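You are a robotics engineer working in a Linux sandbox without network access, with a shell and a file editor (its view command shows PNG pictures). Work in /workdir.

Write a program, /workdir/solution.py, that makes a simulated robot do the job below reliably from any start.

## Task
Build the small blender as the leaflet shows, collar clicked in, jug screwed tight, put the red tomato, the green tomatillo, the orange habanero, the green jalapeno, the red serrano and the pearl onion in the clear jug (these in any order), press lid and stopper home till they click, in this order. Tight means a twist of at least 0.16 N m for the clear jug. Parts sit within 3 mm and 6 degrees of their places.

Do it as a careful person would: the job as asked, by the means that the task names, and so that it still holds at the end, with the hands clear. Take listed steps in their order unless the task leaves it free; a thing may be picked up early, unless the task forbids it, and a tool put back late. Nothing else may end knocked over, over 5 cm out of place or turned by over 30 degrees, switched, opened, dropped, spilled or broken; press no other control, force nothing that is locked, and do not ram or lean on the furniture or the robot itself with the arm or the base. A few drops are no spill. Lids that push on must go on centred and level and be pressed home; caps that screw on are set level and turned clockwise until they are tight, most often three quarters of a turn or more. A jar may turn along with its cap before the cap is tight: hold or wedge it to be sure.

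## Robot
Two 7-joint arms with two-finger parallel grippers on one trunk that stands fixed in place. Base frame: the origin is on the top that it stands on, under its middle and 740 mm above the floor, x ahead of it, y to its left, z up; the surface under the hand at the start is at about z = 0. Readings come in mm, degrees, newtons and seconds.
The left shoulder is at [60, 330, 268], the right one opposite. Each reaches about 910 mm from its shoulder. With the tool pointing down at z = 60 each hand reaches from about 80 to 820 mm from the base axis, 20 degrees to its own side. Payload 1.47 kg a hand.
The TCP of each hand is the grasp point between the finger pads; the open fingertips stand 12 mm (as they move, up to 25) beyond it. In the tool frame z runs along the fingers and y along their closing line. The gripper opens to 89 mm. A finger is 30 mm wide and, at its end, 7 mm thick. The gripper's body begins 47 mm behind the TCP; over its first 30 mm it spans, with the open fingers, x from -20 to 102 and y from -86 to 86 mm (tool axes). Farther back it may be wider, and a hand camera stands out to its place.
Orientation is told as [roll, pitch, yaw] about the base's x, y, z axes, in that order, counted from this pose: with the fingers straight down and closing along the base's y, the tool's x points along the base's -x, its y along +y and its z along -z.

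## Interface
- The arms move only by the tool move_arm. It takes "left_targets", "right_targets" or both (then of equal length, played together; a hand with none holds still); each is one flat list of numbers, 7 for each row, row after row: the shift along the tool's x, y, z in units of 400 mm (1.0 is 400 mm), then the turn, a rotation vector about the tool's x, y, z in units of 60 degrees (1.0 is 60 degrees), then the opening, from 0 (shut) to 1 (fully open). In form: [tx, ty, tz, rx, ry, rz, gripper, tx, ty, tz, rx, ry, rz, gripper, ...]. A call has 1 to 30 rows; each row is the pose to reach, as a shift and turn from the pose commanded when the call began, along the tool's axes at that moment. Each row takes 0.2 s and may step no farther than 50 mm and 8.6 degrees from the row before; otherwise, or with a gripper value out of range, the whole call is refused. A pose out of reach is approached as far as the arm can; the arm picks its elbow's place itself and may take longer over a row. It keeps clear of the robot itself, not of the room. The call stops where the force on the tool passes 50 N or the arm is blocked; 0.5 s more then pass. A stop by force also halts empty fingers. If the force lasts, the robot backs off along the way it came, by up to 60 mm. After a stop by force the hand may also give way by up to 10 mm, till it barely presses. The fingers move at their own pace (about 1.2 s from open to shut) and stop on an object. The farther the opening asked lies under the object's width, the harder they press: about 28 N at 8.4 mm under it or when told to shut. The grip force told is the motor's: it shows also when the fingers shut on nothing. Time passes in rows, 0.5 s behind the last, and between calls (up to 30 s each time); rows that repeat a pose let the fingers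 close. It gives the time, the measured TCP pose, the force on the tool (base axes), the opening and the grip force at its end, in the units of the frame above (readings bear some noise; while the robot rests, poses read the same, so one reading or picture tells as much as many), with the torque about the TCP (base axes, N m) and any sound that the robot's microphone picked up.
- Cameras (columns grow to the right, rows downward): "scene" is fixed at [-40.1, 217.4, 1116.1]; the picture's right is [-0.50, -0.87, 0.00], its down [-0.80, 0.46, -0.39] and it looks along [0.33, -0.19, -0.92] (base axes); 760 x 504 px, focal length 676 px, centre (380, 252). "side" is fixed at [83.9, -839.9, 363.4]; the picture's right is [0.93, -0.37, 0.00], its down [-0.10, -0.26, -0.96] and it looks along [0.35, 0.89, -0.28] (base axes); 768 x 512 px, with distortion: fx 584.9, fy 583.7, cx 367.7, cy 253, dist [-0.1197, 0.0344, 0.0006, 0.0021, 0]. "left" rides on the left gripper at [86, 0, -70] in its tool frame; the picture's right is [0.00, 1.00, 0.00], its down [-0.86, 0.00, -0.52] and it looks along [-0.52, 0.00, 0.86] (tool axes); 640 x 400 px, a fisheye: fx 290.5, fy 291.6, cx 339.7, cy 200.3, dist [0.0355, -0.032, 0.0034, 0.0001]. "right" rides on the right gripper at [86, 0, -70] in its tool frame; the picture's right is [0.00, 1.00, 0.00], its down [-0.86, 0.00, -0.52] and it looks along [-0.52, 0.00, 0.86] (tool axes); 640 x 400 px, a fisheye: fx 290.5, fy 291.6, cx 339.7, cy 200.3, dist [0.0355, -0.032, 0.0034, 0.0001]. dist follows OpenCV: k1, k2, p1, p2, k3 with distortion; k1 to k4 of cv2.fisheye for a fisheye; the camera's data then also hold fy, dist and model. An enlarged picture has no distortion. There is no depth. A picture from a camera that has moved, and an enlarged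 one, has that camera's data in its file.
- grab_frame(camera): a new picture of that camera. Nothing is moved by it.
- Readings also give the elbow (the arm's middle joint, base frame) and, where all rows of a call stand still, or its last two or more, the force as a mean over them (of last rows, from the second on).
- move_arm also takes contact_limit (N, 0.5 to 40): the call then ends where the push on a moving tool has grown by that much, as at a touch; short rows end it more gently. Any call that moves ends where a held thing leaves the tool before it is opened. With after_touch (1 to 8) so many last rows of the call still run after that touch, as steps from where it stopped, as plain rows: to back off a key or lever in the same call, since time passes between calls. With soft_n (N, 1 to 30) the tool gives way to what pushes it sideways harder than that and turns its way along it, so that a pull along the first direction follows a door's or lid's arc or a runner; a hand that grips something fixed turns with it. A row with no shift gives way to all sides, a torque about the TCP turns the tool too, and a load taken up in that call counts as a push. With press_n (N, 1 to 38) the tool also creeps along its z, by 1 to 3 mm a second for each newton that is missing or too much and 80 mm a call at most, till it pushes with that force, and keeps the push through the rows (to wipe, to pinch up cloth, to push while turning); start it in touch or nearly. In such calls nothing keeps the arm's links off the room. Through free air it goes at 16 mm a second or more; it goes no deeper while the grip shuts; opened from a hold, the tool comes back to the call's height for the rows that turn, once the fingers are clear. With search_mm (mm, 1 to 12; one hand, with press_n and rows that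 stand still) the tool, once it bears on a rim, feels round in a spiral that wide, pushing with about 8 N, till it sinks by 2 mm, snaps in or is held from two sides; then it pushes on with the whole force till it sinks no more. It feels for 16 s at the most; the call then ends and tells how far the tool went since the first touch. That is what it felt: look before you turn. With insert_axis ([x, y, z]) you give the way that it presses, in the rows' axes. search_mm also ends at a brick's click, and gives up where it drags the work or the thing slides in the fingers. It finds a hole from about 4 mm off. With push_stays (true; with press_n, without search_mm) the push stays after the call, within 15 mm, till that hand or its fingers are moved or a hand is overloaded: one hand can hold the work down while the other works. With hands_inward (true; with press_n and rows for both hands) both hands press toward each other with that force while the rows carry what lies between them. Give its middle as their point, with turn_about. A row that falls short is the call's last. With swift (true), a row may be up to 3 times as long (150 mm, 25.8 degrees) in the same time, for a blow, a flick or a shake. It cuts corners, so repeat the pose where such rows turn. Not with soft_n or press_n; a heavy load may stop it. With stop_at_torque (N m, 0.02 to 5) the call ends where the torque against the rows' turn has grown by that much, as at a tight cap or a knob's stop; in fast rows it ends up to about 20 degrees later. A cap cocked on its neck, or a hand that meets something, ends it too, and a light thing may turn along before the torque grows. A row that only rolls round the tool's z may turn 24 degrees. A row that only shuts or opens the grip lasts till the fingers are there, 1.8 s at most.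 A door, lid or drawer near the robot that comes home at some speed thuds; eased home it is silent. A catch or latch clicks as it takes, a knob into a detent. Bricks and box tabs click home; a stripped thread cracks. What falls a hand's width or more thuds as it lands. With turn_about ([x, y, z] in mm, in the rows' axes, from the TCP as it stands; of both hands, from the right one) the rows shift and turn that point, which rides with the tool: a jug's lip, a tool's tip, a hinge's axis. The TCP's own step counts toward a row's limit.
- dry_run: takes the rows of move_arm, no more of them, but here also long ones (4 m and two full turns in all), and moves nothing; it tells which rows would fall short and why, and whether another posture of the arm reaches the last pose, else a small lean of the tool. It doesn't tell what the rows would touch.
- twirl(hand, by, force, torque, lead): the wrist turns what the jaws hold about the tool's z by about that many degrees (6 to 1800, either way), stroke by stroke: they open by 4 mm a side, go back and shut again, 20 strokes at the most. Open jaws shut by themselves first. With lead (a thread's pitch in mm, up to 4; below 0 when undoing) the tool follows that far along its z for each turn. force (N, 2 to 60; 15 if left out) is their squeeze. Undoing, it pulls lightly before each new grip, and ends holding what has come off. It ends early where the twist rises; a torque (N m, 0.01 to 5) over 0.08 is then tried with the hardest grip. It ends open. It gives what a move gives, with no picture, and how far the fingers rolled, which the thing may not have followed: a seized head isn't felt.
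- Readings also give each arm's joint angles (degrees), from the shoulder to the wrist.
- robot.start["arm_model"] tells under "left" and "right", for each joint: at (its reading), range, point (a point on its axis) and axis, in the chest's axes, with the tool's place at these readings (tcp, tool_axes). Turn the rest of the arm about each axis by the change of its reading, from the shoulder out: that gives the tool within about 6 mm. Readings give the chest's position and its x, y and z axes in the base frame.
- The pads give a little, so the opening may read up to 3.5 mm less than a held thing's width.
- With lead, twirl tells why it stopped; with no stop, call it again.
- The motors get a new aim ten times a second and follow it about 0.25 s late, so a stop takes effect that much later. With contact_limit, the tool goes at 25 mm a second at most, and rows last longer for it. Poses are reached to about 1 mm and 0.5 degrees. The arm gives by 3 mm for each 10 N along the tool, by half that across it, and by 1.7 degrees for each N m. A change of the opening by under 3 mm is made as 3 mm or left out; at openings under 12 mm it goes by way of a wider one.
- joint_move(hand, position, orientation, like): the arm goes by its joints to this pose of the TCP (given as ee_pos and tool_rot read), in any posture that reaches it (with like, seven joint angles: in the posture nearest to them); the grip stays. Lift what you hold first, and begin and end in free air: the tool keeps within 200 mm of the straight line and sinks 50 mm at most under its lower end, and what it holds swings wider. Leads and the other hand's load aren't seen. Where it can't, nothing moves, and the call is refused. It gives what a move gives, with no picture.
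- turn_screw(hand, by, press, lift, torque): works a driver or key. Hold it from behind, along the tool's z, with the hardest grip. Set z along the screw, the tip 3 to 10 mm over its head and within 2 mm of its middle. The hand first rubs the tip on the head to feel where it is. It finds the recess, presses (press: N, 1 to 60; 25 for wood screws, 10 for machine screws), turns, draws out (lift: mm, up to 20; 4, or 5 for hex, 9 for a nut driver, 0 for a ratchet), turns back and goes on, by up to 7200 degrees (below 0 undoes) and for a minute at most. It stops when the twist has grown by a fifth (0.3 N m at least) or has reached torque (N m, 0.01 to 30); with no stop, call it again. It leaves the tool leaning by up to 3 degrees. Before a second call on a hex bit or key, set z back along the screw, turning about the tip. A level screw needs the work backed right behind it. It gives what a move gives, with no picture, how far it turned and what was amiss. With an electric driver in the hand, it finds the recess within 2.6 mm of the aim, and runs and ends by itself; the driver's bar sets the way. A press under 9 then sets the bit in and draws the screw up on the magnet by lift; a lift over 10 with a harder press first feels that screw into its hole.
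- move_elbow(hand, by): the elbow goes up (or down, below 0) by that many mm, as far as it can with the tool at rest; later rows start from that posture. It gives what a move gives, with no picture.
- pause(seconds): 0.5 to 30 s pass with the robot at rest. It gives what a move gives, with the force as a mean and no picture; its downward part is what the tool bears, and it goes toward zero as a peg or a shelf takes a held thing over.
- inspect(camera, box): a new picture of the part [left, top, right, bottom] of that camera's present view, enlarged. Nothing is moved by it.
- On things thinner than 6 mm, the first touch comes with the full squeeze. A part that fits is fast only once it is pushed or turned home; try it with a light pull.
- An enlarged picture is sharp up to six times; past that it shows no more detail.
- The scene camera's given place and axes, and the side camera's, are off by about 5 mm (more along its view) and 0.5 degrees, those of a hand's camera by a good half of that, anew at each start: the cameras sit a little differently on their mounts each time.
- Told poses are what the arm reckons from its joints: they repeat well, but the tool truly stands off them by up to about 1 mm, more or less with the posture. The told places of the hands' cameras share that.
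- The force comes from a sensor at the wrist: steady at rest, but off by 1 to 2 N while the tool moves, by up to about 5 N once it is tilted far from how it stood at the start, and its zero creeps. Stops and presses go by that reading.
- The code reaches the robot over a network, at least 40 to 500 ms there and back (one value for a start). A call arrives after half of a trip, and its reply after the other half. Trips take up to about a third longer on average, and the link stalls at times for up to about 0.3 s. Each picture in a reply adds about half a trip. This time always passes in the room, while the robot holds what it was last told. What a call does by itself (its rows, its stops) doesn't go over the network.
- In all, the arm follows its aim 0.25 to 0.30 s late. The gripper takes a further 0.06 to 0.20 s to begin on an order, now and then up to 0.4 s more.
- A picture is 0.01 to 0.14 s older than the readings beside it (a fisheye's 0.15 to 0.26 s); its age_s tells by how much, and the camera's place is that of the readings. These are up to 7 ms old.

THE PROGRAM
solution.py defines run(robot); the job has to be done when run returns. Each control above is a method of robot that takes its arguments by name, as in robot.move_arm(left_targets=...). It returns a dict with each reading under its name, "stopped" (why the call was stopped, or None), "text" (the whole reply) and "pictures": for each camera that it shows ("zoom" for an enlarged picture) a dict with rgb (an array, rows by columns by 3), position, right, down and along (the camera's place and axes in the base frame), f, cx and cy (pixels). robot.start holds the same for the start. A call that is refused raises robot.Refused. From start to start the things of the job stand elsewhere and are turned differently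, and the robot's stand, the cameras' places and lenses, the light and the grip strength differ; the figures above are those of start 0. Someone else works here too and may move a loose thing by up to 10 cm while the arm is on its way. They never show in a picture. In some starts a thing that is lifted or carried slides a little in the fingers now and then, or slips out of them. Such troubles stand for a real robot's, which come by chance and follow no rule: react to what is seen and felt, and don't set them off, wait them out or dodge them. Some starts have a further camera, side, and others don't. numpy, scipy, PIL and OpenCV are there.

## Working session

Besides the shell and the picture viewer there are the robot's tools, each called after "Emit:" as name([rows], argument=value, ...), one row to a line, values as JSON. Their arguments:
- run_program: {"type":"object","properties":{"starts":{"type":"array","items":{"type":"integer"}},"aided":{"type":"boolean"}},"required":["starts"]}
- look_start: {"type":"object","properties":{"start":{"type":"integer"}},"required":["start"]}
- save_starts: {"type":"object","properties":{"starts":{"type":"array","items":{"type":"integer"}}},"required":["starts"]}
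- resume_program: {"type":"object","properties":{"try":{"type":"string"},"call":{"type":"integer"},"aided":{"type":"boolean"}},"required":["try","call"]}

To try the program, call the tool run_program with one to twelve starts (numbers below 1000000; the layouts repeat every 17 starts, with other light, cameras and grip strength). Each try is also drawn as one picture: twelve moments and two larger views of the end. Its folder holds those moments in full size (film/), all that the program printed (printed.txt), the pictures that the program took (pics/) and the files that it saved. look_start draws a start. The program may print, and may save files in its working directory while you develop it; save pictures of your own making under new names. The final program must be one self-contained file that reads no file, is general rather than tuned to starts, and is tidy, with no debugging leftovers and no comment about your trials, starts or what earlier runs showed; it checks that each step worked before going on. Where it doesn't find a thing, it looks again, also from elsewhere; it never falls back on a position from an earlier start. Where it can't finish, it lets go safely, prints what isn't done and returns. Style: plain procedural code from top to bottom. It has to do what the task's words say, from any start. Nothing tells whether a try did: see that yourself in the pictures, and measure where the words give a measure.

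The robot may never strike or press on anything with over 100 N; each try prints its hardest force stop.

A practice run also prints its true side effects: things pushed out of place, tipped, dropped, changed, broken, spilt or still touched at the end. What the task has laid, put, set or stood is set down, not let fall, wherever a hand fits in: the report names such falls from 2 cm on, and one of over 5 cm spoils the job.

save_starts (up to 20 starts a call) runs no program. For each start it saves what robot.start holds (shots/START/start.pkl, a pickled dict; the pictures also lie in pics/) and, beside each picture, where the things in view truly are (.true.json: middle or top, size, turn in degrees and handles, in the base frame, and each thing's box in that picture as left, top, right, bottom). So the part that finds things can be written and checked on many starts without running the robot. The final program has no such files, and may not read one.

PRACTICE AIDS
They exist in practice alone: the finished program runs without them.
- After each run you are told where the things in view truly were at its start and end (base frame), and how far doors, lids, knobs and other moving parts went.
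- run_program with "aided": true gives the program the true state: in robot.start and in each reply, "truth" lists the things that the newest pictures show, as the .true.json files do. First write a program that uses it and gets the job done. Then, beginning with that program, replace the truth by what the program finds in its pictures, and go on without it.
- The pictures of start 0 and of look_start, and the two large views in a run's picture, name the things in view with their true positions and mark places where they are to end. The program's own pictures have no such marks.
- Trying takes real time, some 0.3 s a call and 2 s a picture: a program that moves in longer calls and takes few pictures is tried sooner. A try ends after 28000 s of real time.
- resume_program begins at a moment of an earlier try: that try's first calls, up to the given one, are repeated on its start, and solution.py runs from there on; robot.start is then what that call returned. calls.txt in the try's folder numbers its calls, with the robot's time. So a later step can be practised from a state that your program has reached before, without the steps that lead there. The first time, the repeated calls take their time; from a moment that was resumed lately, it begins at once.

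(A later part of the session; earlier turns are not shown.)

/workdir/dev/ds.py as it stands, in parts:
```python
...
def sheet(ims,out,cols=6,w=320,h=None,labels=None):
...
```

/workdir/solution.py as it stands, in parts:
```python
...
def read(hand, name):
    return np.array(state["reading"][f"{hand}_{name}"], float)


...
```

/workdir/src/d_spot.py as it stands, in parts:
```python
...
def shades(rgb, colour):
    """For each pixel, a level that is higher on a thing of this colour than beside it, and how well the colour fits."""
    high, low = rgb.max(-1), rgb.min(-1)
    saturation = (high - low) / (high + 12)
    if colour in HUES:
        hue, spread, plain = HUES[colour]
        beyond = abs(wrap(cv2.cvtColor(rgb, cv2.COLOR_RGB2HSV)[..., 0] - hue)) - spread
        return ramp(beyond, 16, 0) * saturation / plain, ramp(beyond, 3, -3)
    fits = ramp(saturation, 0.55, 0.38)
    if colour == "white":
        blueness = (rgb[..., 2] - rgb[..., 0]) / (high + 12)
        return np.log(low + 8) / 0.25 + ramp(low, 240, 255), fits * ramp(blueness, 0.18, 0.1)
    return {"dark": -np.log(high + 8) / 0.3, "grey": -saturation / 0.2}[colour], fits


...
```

```bash
cd /workdir && sed -i 's/ramp(blueness, 0.18, 0.1)/ramp(blueness, 0.24, 0.14)/' src/d_spot.py && python dev/t86.py | head -10 && python dev/t88.py && ./mk.sh && md5sum solution.py && grep -c "dev only" solution.py
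```

```text
onion [(0.97, 3), (0.36, 83), (0.35, 58)]
habanero [(0.41, 11), (0.34, 83), (0.33, 21)]
jalapeno [(0.92, 3)]
serrano [(0.88, 3)]
stopper [(1.0, 4)]
lid [(0.81, 5)]
535 [] 0.2633480542438624
542 [] 0.26742300929379514
591 [(0.39, 127)] 0.26267955235404067
598 [] 0.2615401936107178
True [2.8  5.12 6.18 9.2 ]
False [3.35 5.18 6.59 6.67]
196
1
f8883628e5af0160f73c6c58bef58d9c  solution.py
0
Exception ignored on flushing sys.stdout:
BrokenPipeError: [Errno 32] Broken pipe
```

Emit:
run_program(starts=[249,254,255,256,257,258,259,260,261,262,263,266])

```text
start 249: the program ran to its end; ended at 1158 s after 775 calls; force stops 0; side effects: none; picture: runs/060_start249/film.png
truly, at the start (base frame, mm): teal motor unit middle [408.0, -264.0, 52.0], turned -68.0 degrees; steel rotor middle [334.0, 159.0, 27.0], turned -43.0 degrees; red gasket middle [282.0, 48.0, 18.0], turned -97.0 degrees; black jug collar middle [451.0, -57.0, 18.0], turned 40.0 degrees; clear jug middle [524.0, 160.0, 43.0], turned -20.0 degrees; red tomato middle [217.0, -727.0, 26.0], turned -112.0 degrees; mini jug top [520.0, 208.0, 50.0], turned -20.0 degrees; green tomatillo middle [280.0, -692.0, 23.0], turned -112.0 degrees; orange habanero middle [184.0, -665.0, 23.0], turned -112.0 degrees; green jalapeno middle [145.0, -595.0, 16.0], turned -54.0 degrees; red serrano middle [207.0, -560.0, 14.0], turned -73.0 degrees; pearl onion middle [246.0, -631.0, 24.0], turned -152.0 degrees; teal jug lid middle [360.0, -609.0, 22.0], turned 28.0 degrees; black lid stopper middle [282.0, -503.0, 20.0], turned 28.0 degrees; yellow prep board middle [365.0, 52.0, 10.0], turned -97.0 degrees; grey prep board middle [266.0, -591.0, 4.0], turned 28.0 degrees
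truly, at the end (base frame, mm): teal motor unit middle [405.0, -264.0, 52.0], turned -75.0 degrees; steel rotor middle [408.0, -264.0, 105.0], turned -96.0 degrees; red gasket middle [409.0, -263.0, 102.0], turned -54.0 degrees; black jug collar middle [408.0, -263.0, 102.0], turned -77.0 degrees; clear jug middle [407.0, -241.0, 179.0], turned 94.0 degrees; red tomato middle [417.0, -254.0, 138.0], turned 0.0 degrees; mini jug top [408.0, -263.0, 136.0], turned 94.0 degrees; green tomatillo middle [392.0, -278.0, 146.0], turned -31.0 degrees; orange habanero middle [393.0, -242.0, 159.0], turned 72.0 degrees; green jalapeno middle [410.0, -261.0, 167.0], turned 12.0 degrees; red serrano middle [402.0, -280.0, 175.0], turned 60.0 degrees; pearl onion middle [423.0, -284.0, 160.0], turned 32.0 degrees; teal jug lid middle [408.0, -263.0, 260.0], turned 74.0 degrees; black lid stopper middle [408.0, -263.0, 276.0], turned 65.0 degrees; grey prep board middle [266.0, -591.0, 4.0], turned 28.0 degrees; striped tortilla cloth middle [330.0, 308.0, 18.0], its own corners [[436.0, 272.0, 4.0], [385.0, 352.0, 7.0], [282.0, 281.0, 8.0], [368.0, 304.0, 22.0]], 19% lying open
truly, parts that move: window handle turns from 0 (shut) to 90 (open) degrees: 0 at the start, 0 to 0 on the way, 0 at the end
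The blender is built, filled and closed.

start 254: the program ran to its end; ended at 723 s after 324 calls; force stops 0; side effects: none; picture: runs/060_start254/film.png
truly, at the start (base frame, mm): teal motor unit middle [290.0, -216.0, 52.0], turned -160.0 degrees; steel rotor middle [454.0, -45.0, 27.0], turned -24.0 degrees; red gasket middle [288.0, 30.0, 18.0], turned -90.0 degrees; black jug collar middle [204.0, 12.0, 14.0], turned 177.0 degrees; clear jug middle [438.0, 185.0, 44.0], turned 8.0 degrees; red tomato middle [204.0, -438.0, 26.0], turned 115.0 degrees; mini jug top [410.0, 225.0, 50.0], turned 8.0 degrees; green tomatillo middle [185.0, -507.0, 23.0], turned 115.0 degrees; orange habanero middle [271.0, -456.0, 23.0], turned 115.0 degrees; green jalapeno middle [349.0, -476.0, 16.0], turned 173.0 degrees; red serrano middle [331.0, -545.0, 14.0], turned 154.0 degrees; pearl onion middle [253.0, -524.0, 24.0], turned 75.0 degrees; teal jug lid middle [191.0, -623.0, 22.0], turned -105.0 degrees; black lid stopper middle [321.0, -638.0, 20.0], turned -105.0 degrees; yellow prep board middle [370.0, 45.0, 10.0], turned -90.0 degrees; blender leaflet middle [620.0, -258.0, 133.0], turned -88.0 degrees
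truly, at the end (base frame, mm): teal motor unit middle [290.0, -216.0, 52.0], turned -160.0 degrees; steel rotor middle [454.0, -45.0, 27.0], turned -24.0 degrees; red gasket middle [288.0, 30.0, 18.0], turned -90.0 degrees; black jug collar middle [204.0, 12.0, 14.0], turned 177.0 degrees; clear jug middle [438.0, 185.0, 44.0], turned 8.0 degrees; red tomato middle [204.0, -438.0, 26.0], turned 115.0 degrees; mini jug top [410.0, 225.0, 50.0], turned 8.0 degrees; green tomatillo middle [185.0, -507.0, 23.0], turned 115.0 degrees; orange habanero middle [271.0, -456.0, 23.0], turned 115.0 degrees; green jalapeno middle [349.0, -476.0, 16.0], turned 173.0 degrees; red serrano middle [331.0, -545.0, 14.0], turned 154.0 degrees; pearl onion middle [253.0, -524.0, 24.0], turned 75.0 degrees; teal jug lid middle [191.0, -623.0, 22.0], turned -105.0 degrees; black lid stopper middle [321.0, -638.0, 20.0], turned -105.0 degrees; grey prep board middle [268.0, -567.0, 4.0], turned -105.0 degrees; striped tortilla cloth middle [330.0, 308.0, 18.0], its own corners [[436.0, 272.0, 4.0], [384.0, 352.0, 7.0], [282.0, 281.0, 8.0], [367.0, 304.0, 22.0]], 19% lying open
truly, parts that move: window handle turns from 0 (shut) to 90 (open) degrees: 0 at the start, 0 to 0 on the way, 0 at the end
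Stopped because the collar has fallen over where no hand can turn it. Not done: clicking the collar in, setting the rotor in, laying the gasket in, screwing the jug on, putting the tomato in, putting the tomatillo in, putting the onion in, putting the habanero in, putting the jalapeno in, putting the serrano in, pressing the lid home, pressing the stopper home.

start 255: the program ran to its end; ended at 1078 s after 794 calls; force stops 0; side effects: none; picture: runs/060_start255/film.png
truly, at the start (base frame, mm): teal motor unit middle [314.0, 85.0, 52.0], turned -72.0 degrees; steel rotor middle [447.0, 267.0, 27.0], turned 71.0 degrees; red gasket middle [288.0, 330.0, 18.0], turned -90.0 degrees; black jug collar middle [202.0, 312.0, 14.0], turned 176.0 degrees; clear jug middle [427.0, 469.0, 44.0], turned 42.0 degrees; red tomato middle [246.0, -355.0, 26.0], turned -123.0 degrees; mini jug top [382.0, 487.0, 50.0], turned 42.0 degrees; green tomatillo middle [314.0, -333.0, 23.0], turned -123.0 degrees; orange habanero middle [224.0, -289.0, 23.0], turned -123.0 degrees; green jalapeno middle [199.0, -213.0, 16.0], turned -64.0 degrees; red serrano middle [267.0, -190.0, 14.0], turned -83.0 degrees; pearl onion middle [292.0, -267.0, 24.0], turned -162.0 degrees; teal jug lid middle [409.0, -266.0, 22.0], turned 17.0 degrees; black lid stopper middle [350.0, -148.0, 20.0], turned 18.0 degrees; yellow prep board middle [370.0, 345.0, 10.0], turned -90.0 degrees; grey prep board middle [319.0, -231.0, 4.0], turned 18.0 degrees
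truly, at the end (base frame, mm): teal motor unit middle [313.0, 84.0, 52.0], turned -76.0 degrees; steel rotor middle [316.0, 86.0, 105.0], turned 39.0 degrees; red gasket middle [317.0, 85.0, 102.0], turned -139.0 degrees; black jug collar middle [316.0, 85.0, 102.0], turned 104.0 degrees; clear jug middle [313.0, 107.0, 179.0], turned 98.0 degrees; red tomato middle [328.0, 81.0, 139.0], turned -60.0 degrees; mini jug top [316.0, 85.0, 136.0], turned 98.0 degrees; green tomatillo middle [293.0, 88.0, 150.0], turned -37.0 degrees; orange habanero middle [328.0, 62.0, 165.0], turned -140.0 degrees; green jalapeno middle [331.0, 87.0, 168.0], turned -177.0 degrees; red serrano middle [302.0, 67.0, 158.0], turned -135.0 degrees; pearl onion middle [318.0, 109.0, 163.0], turned 176.0 degrees; teal jug lid middle [316.0, 85.0, 260.0], turned 49.0 degrees; black lid stopper middle [316.0, 85.0, 276.0], turned 51.0 degrees; striped tortilla cloth middle [330.0, 608.0, 18.0], its own corners [[436.0, 572.0, 4.0], [385.0, 652.0, 7.0], [282.0, 581.0, 8.0], [368.0, 604.0, 22.0]], 19% lying open; yellow prep board middle [370.0, 345.0, 10.0], turned -90.0 degrees
truly, parts that move: window sash turns from 0 (shut) to 80 (open) degrees: 0 at the start, 0 to 0 on the way, 0 at the end
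The stopper slipped out of the hand.
The blender is built, filled and closed.

start 256: the program ran to its end; ended at 1097 s after 804 calls; force stops 0; side effects: none; picture: runs/060_start256/film.png
truly, at the start (base frame, mm): teal motor unit middle [402.0, -177.0, 52.0], turned 10.0 degrees; steel rotor middle [468.0, 57.0, 27.0], turned 179.0 degrees; red gasket middle [295.0, 72.0, 18.0], turned -89.0 degrees; black jug collar middle [203.0, 32.0, 10.0], turned -56.0 degrees; clear jug middle [456.0, 194.0, 44.0], turned -78.0 degrees; red tomato middle [264.0, -424.0, 26.0], turned 103.0 degrees; mini jug top [494.0, 225.0, 50.0], turned -78.0 degrees; green tomatillo middle [232.0, -489.0, 23.0], turned 103.0 degrees; orange habanero middle [326.0, -456.0, 23.0], turned 103.0 degrees; green jalapeno middle [398.0, -491.0, 16.0], turned 161.0 degrees; red serrano middle [367.0, -555.0, 14.0], turned 142.0 degrees; pearl onion middle [295.0, -519.0, 24.0], turned 63.0 degrees; teal jug lid middle [214.0, -603.0, 22.0], turned -117.0 degrees; black lid stopper middle [339.0, -644.0, 20.0], turned -117.0 degrees; blender leaflet middle [630.0, -158.0, 133.0], turned -90.0 degrees; yellow prep board middle [376.0, 88.0, 10.0], turned -89.0 degrees
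truly, at the end (base frame, mm): teal motor unit middle [405.0, -176.0, 52.0], turned 5.0 degrees; steel rotor middle [404.0, -171.0, 105.0], turned -160.0 degrees; red gasket middle [405.0, -173.0, 102.0], turned -177.0 degrees; black jug collar middle [404.0, -173.0, 102.0], turned -178.0 degrees; clear jug middle [399.0, -194.0, 179.0], turned -102.0 degrees; red tomato middle [392.0, -175.0, 140.0], turned 67.0 degrees; mini jug top [404.0, -173.0, 136.0], turned -102.0 degrees; green tomatillo middle [426.0, -174.0, 147.0], turned 86.0 degrees; orange habanero middle [406.0, -175.0, 169.0], turned -178.0 degrees; green jalapeno middle [429.0, -162.0, 174.0], turned -92.0 degrees; red serrano middle [404.0, -151.0, 174.0], turned -145.0 degrees; pearl onion middle [407.0, -146.0, 152.0], turned 151.0 degrees; teal jug lid middle [404.0, -173.0, 260.0], turned -32.0 degrees; black lid stopper middle [404.0, -173.0, 276.0], turned -119.0 degrees; grey prep board middle [302.0, -564.0, 4.0], turned -117.0 degrees; striped tortilla cloth middle [330.0, 358.0, 18.0], its own corners [[436.0, 322.0, 4.0], [385.0, 402.0, 7.0], [282.0, 331.0, 8.0], [368.0, 354.0, 22.0]], 19% lying open
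The blender is built, filled and closed.

start 257: the program ran to its end; ended at 1311 s after 847 calls; force stops 0; side effects: none; picture: runs/060_start257/film.png
truly, at the start (base frame, mm): teal motor unit middle [319.0, -125.0, 52.0], turned -70.0 degrees; steel rotor middle [382.0, 153.0, 27.0], turned -86.0 degrees; red gasket middle [224.0, 132.0, 18.0], turned -90.0 degrees; black jug collar middle [417.0, 61.0, 18.0], turned 84.0 degrees; clear jug middle [230.0, 275.0, 43.0], turned 90.0 degrees; red tomato middle [203.0, -608.0, 26.0], turned -146.0 degrees; mini jug top [187.0, 254.0, 50.0], turned 90.0 degrees; green tomatillo middle [275.0, -615.0, 23.0], turned -146.0 degrees; orange habanero middle [210.0, -538.0, 23.0], turned -146.0 degrees; green jalapeno middle [217.0, -458.0, 16.0], turned -88.0 degrees; red serrano middle [289.0, -464.0, 14.0], turned -107.0 degrees; pearl onion middle [281.0, -545.0, 24.0], turned 174.0 degrees; teal jug lid middle [388.0, -590.0, 22.0], turned -6.0 degrees; black lid stopper middle [382.0, -459.0, 20.0], turned -6.0 degrees; blender leaflet middle [566.0, -129.0, 133.0], turned -91.0 degrees; red peg middle [10.0, -965.0, 8.0], turned -6.0 degrees
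truly, at the end (base frame, mm): teal motor unit middle [318.0, -127.0, 52.0], turned -74.0 degrees; steel rotor middle [322.0, -125.0, 105.0], turned -130.0 degrees; red gasket middle [322.0, -127.0, 102.0], turned 180.0 degrees; black jug collar middle [321.0, -126.0, 102.0], turned 103.0 degrees; clear jug middle [306.0, -111.0, 179.0], turned 136.0 degrees; red tomato middle [335.0, -123.0, 141.0], turned -105.0 degrees; mini jug top [321.0, -126.0, 136.0], turned 136.0 degrees; green tomatillo middle [301.0, -131.0, 145.0], turned -67.0 degrees; orange habanero middle [325.0, -152.0, 151.0], turned 50.0 degrees; green jalapeno middle [321.0, -127.0, 166.0], turned 58.0 degrees; red serrano middle [350.0, -139.0, 155.0], turned 64.0 degrees; pearl onion middle [311.0, -101.0, 161.0], turned -80.0 degrees; teal jug lid middle [321.0, -126.0, 260.0], turned 118.0 degrees; black lid stopper middle [321.0, -126.0, 276.0], turned 44.0 degrees; grey prep board middle [320.0, -524.0, 4.0], turned -6.0 degrees; striped tortilla cloth middle [280.0, 408.0, 18.0], its own corners [[386.0, 372.0, 4.0], [335.0, 452.0, 7.0], [232.0, 381.0, 8.0], [318.0, 404.0, 22.0]], 19% lying open
The lid slipped out of the hand.
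The lid slipped out of the hand.
The blender is built, filled and closed.

start 258: the program ran to its end; ended at 1319 s after 939 calls; force stops 0; side effects: none; picture: runs/060_start258/film.png
truly, at the start (base frame, mm): teal motor unit middle [318.0, -246.0, 52.0], turned 13.0 degrees; steel rotor middle [378.0, -38.0, 28.0], turned -88.0 degrees; red gasket middle [294.0, 31.0, 18.0], turned -88.0 degrees; black jug collar middle [476.0, -44.0, 18.0], turned -79.0 degrees; clear jug middle [330.0, 157.0, 44.0], turned 159.0 degrees; red tomato middle [248.0, -745.0, 26.0], turned -95.0 degrees; mini jug top [335.0, 108.0, 50.0], turned 159.0 degrees; green tomatillo middle [299.0, -694.0, 23.0], turned -95.0 degrees; orange habanero middle [199.0, -696.0, 23.0], turned -95.0 degrees; green jalapeno middle [140.0, -641.0, 16.0], turned -36.0 degrees; red serrano middle [189.0, -589.0, 14.0], turned -55.0 degrees; pearl onion middle [248.0, -646.0, 24.0], turned -134.0 degrees; teal jug lid middle [350.0, -590.0, 22.0], turned 45.0 degrees; black lid stopper middle [244.0, -513.0, 20.0], turned 46.0 degrees; yellow prep board middle [376.0, 48.0, 10.0], turned -88.0 degrees; blender leaflet middle [629.0, -231.0, 133.0], turned -89.0 degrees
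truly, at the end (base frame, mm): teal motor unit middle [315.0, -249.0, 52.0], turned 9.0 degrees; steel rotor middle [315.0, -246.0, 105.0], turned -106.0 degrees; red gasket middle [314.0, -245.0, 102.0], turned 141.0 degrees; black jug collar middle [315.0, -246.0, 102.0], turned -169.0 degrees; clear jug middle [317.0, -224.0, 179.0], turned 85.0 degrees; red tomato middle [327.0, -241.0, 139.0], turned 4.0 degrees; mini jug top [315.0, -246.0, 136.0], turned 85.0 degrees; green tomatillo middle [294.0, -251.0, 146.0], turned -55.0 degrees; orange habanero middle [302.0, -223.0, 158.0], turned 62.0 degrees; green jalapeno middle [321.0, -247.0, 167.0], turned 21.0 degrees; red serrano middle [298.0, -238.0, 171.0], turned 6.0 degrees; pearl onion middle [320.0, -272.0, 155.0], turned -49.0 degrees; teal jug lid middle [315.0, -246.0, 260.0], turned 89.0 degrees; black lid stopper middle [315.0, -246.0, 276.0], turned 39.0 degrees; grey prep board middle [255.0, -601.0, 4.0], turned 46.0 degrees; striped tortilla cloth middle [330.0, 308.0, 18.0], its own corners [[436.0, 272.0, 4.0], [385.0, 352.0, 7.0], [282.0, 281.0, 8.0], [368.0, 304.0, 22.0]], 19% lying open
truly, parts that move: window handle turns from 0 (shut) to 90 (open) degrees: 0 at the start, 0 to 0 on the way, 0 at the end
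The stopper slipped out of the hand.
The blender is built, filled and closed.

start 259: the program ran to its end; ended at 1213 s after 802 calls; force stops 0; side effects: none; picture: runs/060_start259/film.png
truly, at the start (base frame, mm): teal motor unit middle [324.0, 84.0, 52.0], turned -179.0 degrees; steel rotor middle [437.0, 295.0, 27.0], turned -40.0 degrees; red gasket middle [288.0, 330.0, 18.0], turned -90.0 degrees; black jug collar middle [318.0, 247.0, 18.0], turned -109.0 degrees; clear jug middle [431.0, 444.0, 44.0], turned 2.0 degrees; red tomato middle [476.0, -370.0, 26.0], turned -17.0 degrees; mini jug top [408.0, 487.0, 50.0], turned 2.0 degrees; green tomatillo middle [437.0, -309.0, 23.0], turned -17.0 degrees; orange habanero middle [418.0, -408.0, 23.0], turned -17.0 degrees; green jalapeno middle [351.0, -452.0, 16.0], turned 41.0 degrees; red serrano middle [311.0, -393.0, 14.0], turned 22.0 degrees; pearl onion middle [379.0, -349.0, 24.0], turned -57.0 degrees; teal jug lid middle [347.0, -236.0, 22.0], turned 123.0 degrees; black lid stopper middle [248.0, -324.0, 20.0], turned 123.0 degrees; blender leaflet middle [628.0, 102.0, 133.0], turned -91.0 degrees; yellow prep board middle [370.0, 345.0, 10.0], turned -90.0 degrees
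truly, at the end (base frame, mm): teal motor unit middle [321.0, 88.0, 52.0], turned 176.0 degrees; steel rotor middle [322.0, 86.0, 105.0], turned -56.0 degrees; red gasket middle [322.0, 85.0, 102.0], turned -141.0 degrees; black jug collar middle [321.0, 85.0, 102.0], turned 179.0 degrees; clear jug middle [337.0, 100.0, 179.0], turned 43.0 degrees; red tomato middle [327.0, 96.0, 139.0], turned 61.0 degrees; mini jug top [321.0, 85.0, 136.0], turned 43.0 degrees; green tomatillo middle [309.0, 67.0, 146.0], turned -8.0 degrees; orange habanero middle [298.0, 93.0, 157.0], turned 56.0 degrees; green jalapeno middle [320.0, 91.0, 168.0], turned 63.0 degrees; red serrano middle [351.0, 94.0, 154.0], turned 106.0 degrees; pearl onion middle [342.0, 68.0, 158.0], turned 61.0 degrees; teal jug lid middle [321.0, 85.0, 260.0], turned 154.0 degrees; black lid stopper middle [321.0, 85.0, 276.0], turned 121.0 degrees; striped tortilla cloth middle [330.0, 608.0, 18.0], its own corners [[436.0, 572.0, 4.0], [384.0, 652.0, 7.0], [282.0, 581.0, 8.0], [367.0, 604.0, 22.0]], 19% lying open; yellow prep board middle [370.0, 345.0, 10.0], turned -90.0 degrees
truly, parts that move: window handle turns from 0 (shut) to 90 (open) degrees: 0 at the start, 0 to 0 on the way, 0 at the end
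The stopper slipped out of the hand.
The blender is built, filled and closed.

start 260: the program ran to its end; ended at 1323 s after 915 calls; force stops 0; side effects: none; picture: runs/060_start260/film.png
truly, at the start (base frame, mm): teal motor unit middle [304.0, -250.0, 52.0], turned -42.0 degrees; steel rotor middle [273.0, 5.0, 27.0], turned -134.0 degrees; red gasket middle [238.0, 80.0, 18.0], turned -90.0 degrees; black jug collar middle [405.0, 126.0, 18.0], turned -93.0 degrees; clear jug middle [330.0, 232.0, 45.0], turned -174.0 degrees; red tomato middle [369.0, -463.0, 26.0], turned 123.0 degrees; mini jug top [353.0, 191.0, 56.0], turned -174.0 degrees; green tomatillo middle [361.0, -535.0, 23.0], turned 123.0 degrees; orange habanero middle [439.0, -471.0, 23.0], turned 123.0 degrees; green jalapeno middle [519.0, -479.0, 16.0], turned -178.0 degrees; red serrano middle [512.0, -550.0, 14.0], turned 162.0 degrees; pearl onion middle [431.0, -541.0, 24.0], turned 83.0 degrees; teal jug lid middle [385.0, -649.0, 22.0], turned -97.0 degrees; black lid stopper middle [516.0, -644.0, 20.0], turned -97.0 degrees; blender leaflet middle [574.0, -159.0, 133.0], turned -90.0 degrees; yellow prep board middle [320.0, 95.0, 10.0], turned -90.0 degrees
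truly, at the end (base frame, mm): teal motor unit middle [303.0, -249.0, 52.0], turned -46.0 degrees; steel rotor middle [307.0, -247.0, 105.0], turned -51.0 degrees; red gasket middle [307.0, -247.0, 102.0], turned -63.0 degrees; black jug collar middle [306.0, -247.0, 102.0], turned -43.0 degrees; clear jug middle [306.0, -225.0, 179.0], turned 90.0 degrees; red tomato middle [307.0, -260.0, 140.0], turned -165.0 degrees; mini jug top [306.0, -247.0, 136.0], turned 90.0 degrees; green tomatillo middle [315.0, -225.0, 153.0], turned 179.0 degrees; orange habanero middle [286.0, -261.0, 165.0], turned 86.0 degrees; green jalapeno middle [324.0, -259.0, 170.0], turned 159.0 degrees; red serrano middle [304.0, -243.0, 169.0], turned -179.0 degrees; pearl onion middle [282.0, -235.0, 150.0], turned -153.0 degrees; teal jug lid middle [306.0, -247.0, 260.0], turned -34.0 degrees; black lid stopper middle [306.0, -247.0, 276.0], turned -34.0 degrees; striped tortilla cloth middle [280.0, 358.0, 18.0], its own corners [[386.0, 322.0, 4.0], [335.0, 402.0, 7.0], [232.0, 331.0, 8.0], [318.0, 354.0, 22.0]], 19% lying open; grey prep board middle [453.0, -581.0, 4.0], turned -97.0 degrees
truly, parts that move: window handle turns from 0 (shut) to 90 (open) degrees: 0 at the start, 0 to 0 on the way, 0 at the end; window sash turns from 0 (shut) to 80 (open) degrees: 0 at the start, 0 to 0 on the way, 0 at the end
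The collar slipped out of the hand.
The rotor slipped out of the hand.
The blender is built, filled and closed.

start 261: the program ran to its end; ended at 1081 s after 756 calls; force stops 0; side effects: none; picture: runs/060_start261/film.png
truly, at the start (base frame, mm): teal motor unit middle [390.0, -196.0, 52.0], turned -80.0 degrees; steel rotor middle [326.0, 60.0, 27.0], turned -49.0 degrees; red gasket middle [288.0, 145.0, 18.0], turned -93.0 degrees; black jug collar middle [460.0, 57.0, 18.0], turned -27.0 degrees; clear jug middle [389.0, 248.0, 44.0], turned 145.0 degrees; red tomato middle [517.0, -432.0, 26.0], turned 36.0 degrees; mini jug top [382.0, 200.0, 50.0], turned 145.0 degrees; green tomatillo middle [445.0, -428.0, 23.0], turned 36.0 degrees; orange habanero middle [513.0, -502.0, 23.0], turned 36.0 degrees; green jalapeno middle [509.0, -582.0, 16.0], turned 94.0 degrees; red serrano middle [437.0, -579.0, 14.0], turned 75.0 degrees; pearl onion middle [442.0, -498.0, 24.0], turned -4.0 degrees; teal jug lid middle [333.0, -456.0, 22.0], turned 176.0 degrees; black lid stopper middle [344.0, -587.0, 20.0], turned 176.0 degrees; blender leaflet middle [629.0, -123.0, 133.0], turned -89.0 degrees; grey prep board middle [404.0, -521.0, 4.0], turned 176.0 degrees
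truly, at the end (base frame, mm): teal motor unit middle [388.0, -198.0, 52.0], turned -85.0 degrees; steel rotor middle [392.0, -196.0, 105.0], turned 151.0 degrees; red gasket middle [390.0, -197.0, 102.0], turned 164.0 degrees; black jug collar middle [391.0, -197.0, 102.0], turned -84.0 degrees; clear jug middle [375.0, -183.0, 179.0], turned 139.0 degrees; red tomato middle [398.0, -209.0, 141.0], turned 71.0 degrees; mini jug top [391.0, -197.0, 136.0], turned 139.0 degrees; green tomatillo middle [383.0, -177.0, 145.0], turned 3.0 degrees; orange habanero middle [411.0, -181.0, 158.0], turned 106.0 degrees; green jalapeno middle [407.0, -220.0, 167.0], turned -157.0 degrees; red serrano middle [392.0, -193.0, 166.0], turned 155.0 degrees; pearl onion middle [367.0, -204.0, 161.0], turned 52.0 degrees; teal jug lid middle [391.0, -197.0, 260.0], turned -131.0 degrees; black lid stopper middle [391.0, -197.0, 276.0], turned -87.0 degrees; striped tortilla cloth middle [330.0, 408.0, 18.0], its own corners [[436.0, 372.0, 4.0], [384.0, 452.0, 7.0], [282.0, 381.0, 8.0], [367.0, 404.0, 22.0]], 19% lying open; grey prep board middle [404.0, -521.0, 4.0], turned 176.0 degrees
truly, parts that move: window sash turns from 0 (shut) to 80 (open) degrees: 0 at the start, 0 to 0 on the way, 0 at the end
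The blender is built, filled and closed.

start 262: the program ran to its end; ended at 1217 s after 825 calls; force stops 0; side effects: none; picture: runs/060_start262/film.png
truly, at the start (base frame, mm): teal motor unit middle [361.0, -157.0, 52.0], turned -131.0 degrees; steel rotor middle [430.0, 58.0, 27.0], turned 115.0 degrees; red gasket middle [288.0, 130.0, 18.0], turned -90.0 degrees; black jug collar middle [211.0, 105.0, 14.0], turned 91.0 degrees; clear jug middle [395.0, 293.0, 43.0], turned 77.0 degrees; red tomato middle [313.0, -646.0, 26.0], turned -127.0 degrees; mini jug top [348.0, 283.0, 50.0], turned 77.0 degrees; green tomatillo middle [383.0, -630.0, 23.0], turned -127.0 degrees; orange habanero middle [297.0, -578.0, 23.0], turned -128.0 degrees; green jalapeno middle [279.0, -500.0, 16.0], turned -69.0 degrees; red serrano middle [348.0, -482.0, 14.0], turned -88.0 degrees; pearl onion middle [366.0, -562.0, 24.0], turned -167.0 degrees; teal jug lid middle [483.0, -570.0, 22.0], turned 13.0 degrees; black lid stopper middle [435.0, -448.0, 20.0], turned 13.0 degrees; blender leaflet middle [625.0, -120.0, 133.0], turned -90.0 degrees; yellow prep board middle [370.0, 145.0, 10.0], turned -90.0 degrees
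truly, at the end (base frame, mm): teal motor unit middle [362.0, -155.0, 52.0], turned -136.0 degrees; steel rotor middle [364.0, -157.0, 105.0], turned 86.0 degrees; red gasket middle [365.0, -159.0, 102.0], turned 178.0 degrees; black jug collar middle [365.0, -157.0, 102.0], turned 43.0 degrees; clear jug middle [376.0, -176.0, 179.0], turned -59.0 degrees; red tomato middle [360.0, -169.0, 139.0], turned -43.0 degrees; mini jug top [365.0, -157.0, 136.0], turned -59.0 degrees; green tomatillo middle [381.0, -141.0, 148.0], turned -29.0 degrees; orange habanero middle [388.0, -173.0, 157.0], turned -54.0 degrees; green jalapeno middle [340.0, -160.0, 167.0], turned 40.0 degrees; red serrano middle [372.0, -164.0, 167.0], turned 59.0 degrees; pearl onion middle [346.0, -138.0, 153.0], turned -152.0 degrees; teal jug lid middle [365.0, -157.0, 260.0], turned 61.0 degrees; black lid stopper middle [365.0, -157.0, 276.0], turned 62.0 degrees; striped tortilla cloth middle [330.0, 408.0, 18.0], its own corners [[434.0, 373.0, 4.0], [384.0, 452.0, 7.0], [282.0, 381.0, 8.0], [367.0, 404.0, 22.0]], 19% lying open; grey prep board middle [397.0, -529.0, 4.0], turned 13.0 degrees
truly, parts that move: window handle turns from 0 (shut) to 90 (open) degrees: 0 at the start, 0 to 0 on the way, 0 at the end; take-away box left inner wall turns from 90 (shut) to 0 (open) degrees: 0 at the start, 0 to 0 on the way, 0 at the end
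The blender is built, filled and closed.

start 263: the program ran to its end; ended at 1316 s after 876 calls; force stops 0; side effects: none; picture: runs/060_start263/film.png
truly, at the start (base frame, mm): teal motor unit middle [328.0, -173.0, 52.0], turned -68.0 degrees; steel rotor middle [203.0, 158.0, 27.0], turned 20.0 degrees; red gasket middle [230.0, 78.0, 18.0], turned -89.0 degrees; black jug collar middle [232.0, 1.0, 18.0], turned -89.0 degrees; clear jug middle [430.0, 152.0, 44.0], turned 176.0 degrees; red tomato middle [268.0, -441.0, 26.0], turned 106.0 degrees; mini jug top [448.0, 107.0, 50.0], turned 176.0 degrees; green tomatillo middle [239.0, -507.0, 23.0], turned 106.0 degrees; orange habanero middle [332.0, -469.0, 23.0], turned 106.0 degrees; green jalapeno middle [406.0, -500.0, 16.0], turned 164.0 degrees; red serrano middle [379.0, -566.0, 14.0], turned 145.0 degrees; pearl onion middle [304.0, -534.0, 24.0], turned 66.0 degrees; teal jug lid middle [228.0, -622.0, 22.0], turned -114.0 degrees; black lid stopper middle [355.0, -657.0, 20.0], turned -114.0 degrees; blender leaflet middle [560.0, -163.0, 133.0], turned -89.0 degrees; yellow prep board middle [312.0, 94.0, 10.0], turned -89.0 degrees
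truly, at the end (base frame, mm): teal motor unit middle [321.0, -173.0, 52.0], turned -80.0 degrees; steel rotor middle [325.0, -171.0, 105.0], turned -60.0 degrees; red gasket middle [325.0, -173.0, 101.0], turned 163.0 degrees; black jug collar middle [324.0, -172.0, 102.0], turned -81.0 degrees; clear jug middle [346.0, -168.0, 179.0], turned 10.0 degrees; red tomato middle [331.0, -183.0, 139.0], turned -167.0 degrees; mini jug top [324.0, -172.0, 136.0], turned 10.0 degrees; green tomatillo middle [310.0, -155.0, 146.0], turned -149.0 degrees; orange habanero middle [341.0, -152.0, 153.0], turned -180.0 degrees; green jalapeno middle [343.0, -170.0, 164.0], turned 148.0 degrees; red serrano middle [338.0, -201.0, 155.0], turned -152.0 degrees; pearl onion middle [302.0, -184.0, 163.0], turned 135.0 degrees; teal jug lid middle [324.0, -172.0, 260.0], turned -90.0 degrees; black lid stopper middle [324.0, -172.0, 276.0], turned -31.0 degrees; grey prep board middle [314.0, -578.0, 4.0], turned -114.0 degrees; striped tortilla cloth middle [280.0, 358.0, 18.0], its own corners [[386.0, 322.0, 4.0], [335.0, 402.0, 7.0], [232.0, 331.0, 8.0], [318.0, 354.0, 22.0]], 19% lying open
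truly, parts that move: window handle turns from 0 (shut) to 90 (open) degrees: 0 at the start, 0 to 0 on the way, 0 at the end
The blender is built, filled and closed.

start 266: the program ran to its end; ended at 1018 s after 768 calls; force stops 0; side effects: none; picture: runs/060_start266/film.png
truly, at the start (base frame, mm): teal motor unit middle [408.0, -264.0, 52.0], turned -68.0 degrees; steel rotor middle [334.0, 159.0, 27.0], turned -43.0 degrees; red gasket middle [282.0, 48.0, 18.0], turned -97.0 degrees; black jug collar middle [451.0, -57.0, 18.0], turned 40.0 degrees; clear jug middle [524.0, 160.0, 43.0], turned -20.0 degrees; red tomato middle [217.0, -727.0, 26.0], turned -112.0 degrees; mini jug top [520.0, 208.0, 50.0], turned -20.0 degrees; green tomatillo middle [280.0, -692.0, 23.0], turned -112.0 degrees; orange habanero middle [184.0, -665.0, 23.0], turned -112.0 degrees; green jalapeno middle [145.0, -595.0, 16.0], turned -54.0 degrees; red serrano middle [207.0, -560.0, 14.0], turned -73.0 degrees; pearl onion middle [246.0, -631.0, 24.0], turned -152.0 degrees; teal jug lid middle [360.0, -609.0, 22.0], turned 28.0 degrees; black lid stopper middle [282.0, -503.0, 20.0], turned 28.0 degrees; yellow prep board middle [365.0, 52.0, 10.0], turned -97.0 degrees; grey prep board middle [266.0, -591.0, 4.0], turned 28.0 degrees
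truly, at the end (base frame, mm): teal motor unit middle [405.0, -264.0, 52.0], turned -72.0 degrees; steel rotor middle [408.0, -264.0, 105.0], turned -83.0 degrees; red gasket middle [410.0, -263.0, 102.0], turned -58.0 degrees; black jug collar middle [408.0, -263.0, 102.0], turned -73.0 degrees; clear jug middle [407.0, -241.0, 179.0], turned 93.0 degrees; red tomato middle [420.0, -256.0, 139.0], turned 14.0 degrees; mini jug top [408.0, -263.0, 136.0], turned 93.0 degrees; green tomatillo middle [393.0, -278.0, 145.0], turned -34.0 degrees; orange habanero middle [433.0, -248.0, 174.0], turned -109.0 degrees; green jalapeno middle [386.0, -250.0, 142.0], turned 140.0 degrees; red serrano middle [403.0, -242.0, 158.0], turned 44.0 degrees; pearl onion middle [409.0, -266.0, 173.0], turned -54.0 degrees; teal jug lid middle [408.0, -263.0, 260.0], turned 79.0 degrees; black lid stopper middle [408.0, -263.0, 276.0], turned 67.0 degrees; grey prep board middle [266.0, -591.0, 4.0], turned 28.0 degrees; striped tortilla cloth middle [330.0, 308.0, 18.0], its own corners [[436.0, 272.0, 4.0], [385.0, 352.0, 7.0], [282.0, 281.0, 8.0], [368.0, 304.0, 22.0]], 19% lying open
truly, parts that move: window handle turns from 0 (shut) to 90 (open) degrees: 0 at the start, 0 to 0 on the way, 0 at the end
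The blender is built, filled and closed.
```

```bash
cd /workdir; md5sum solution.py; [ -d src_060 ] || cp -r src src_060; ls runs/060_start254/pics | grep png | tr '\n' ' '; python - <<'E'
exec(open('/workdir/dev/t81.py').read().split("if __name")[0])
fs=sorted(glob.glob('/workdir/runs/060_start254/pics/*_zoom.png'))
sheet([cv2.imread(f)[...,::-1] for f in fs[:40]],'s254.png',8,200,labels=[f[-12:-9] for f in fs])
E
```

```text
f8883628e5af0160f73c6c58bef58d9c  solution.py
000_left.png 000_right.png 000_scene.png 000_side.png 008_left.png 012_left.png 016_left.png 021_right.png 024_right.png 028_right.png 032_zoom.png 040_zoom.png 044_zoom.png 048_zoom.png 060_zoom.png 064_zoom.png 068_zoom.png 074_zoom.png 079_zoom.png 082_zoom.png 090_zoom.png 094_zoom.png 098_zoom.png 105_left.png 108_left.png 112_left.png 117_right.png 120_right.png 124_right.png 129_zoom.png 133_zoom.png 136_zoom.png 139_zoom.png 145_zoom.png 152_zoom.png 155_zoom.png 158_zoom.png 165_zoom.png 172_zoom.png 176_zoom.png 179_zoom.png 182_zoom.png 188_zoom.png 192_zoom.png 195_zoom.png 198_zoom.png 204_left.png 207_left.png 210_left.png 215_right.png 218_right.png 221_right.png 226_zoom.png 229_zoom.png 232_zoom.png 236_zoom.png 243_zoom.png 246_zoom.png 249_zoom.png 253_zoom.png 259_zoom.png 262_zoom.png 322_zoom.png 336_zoom.png 
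```

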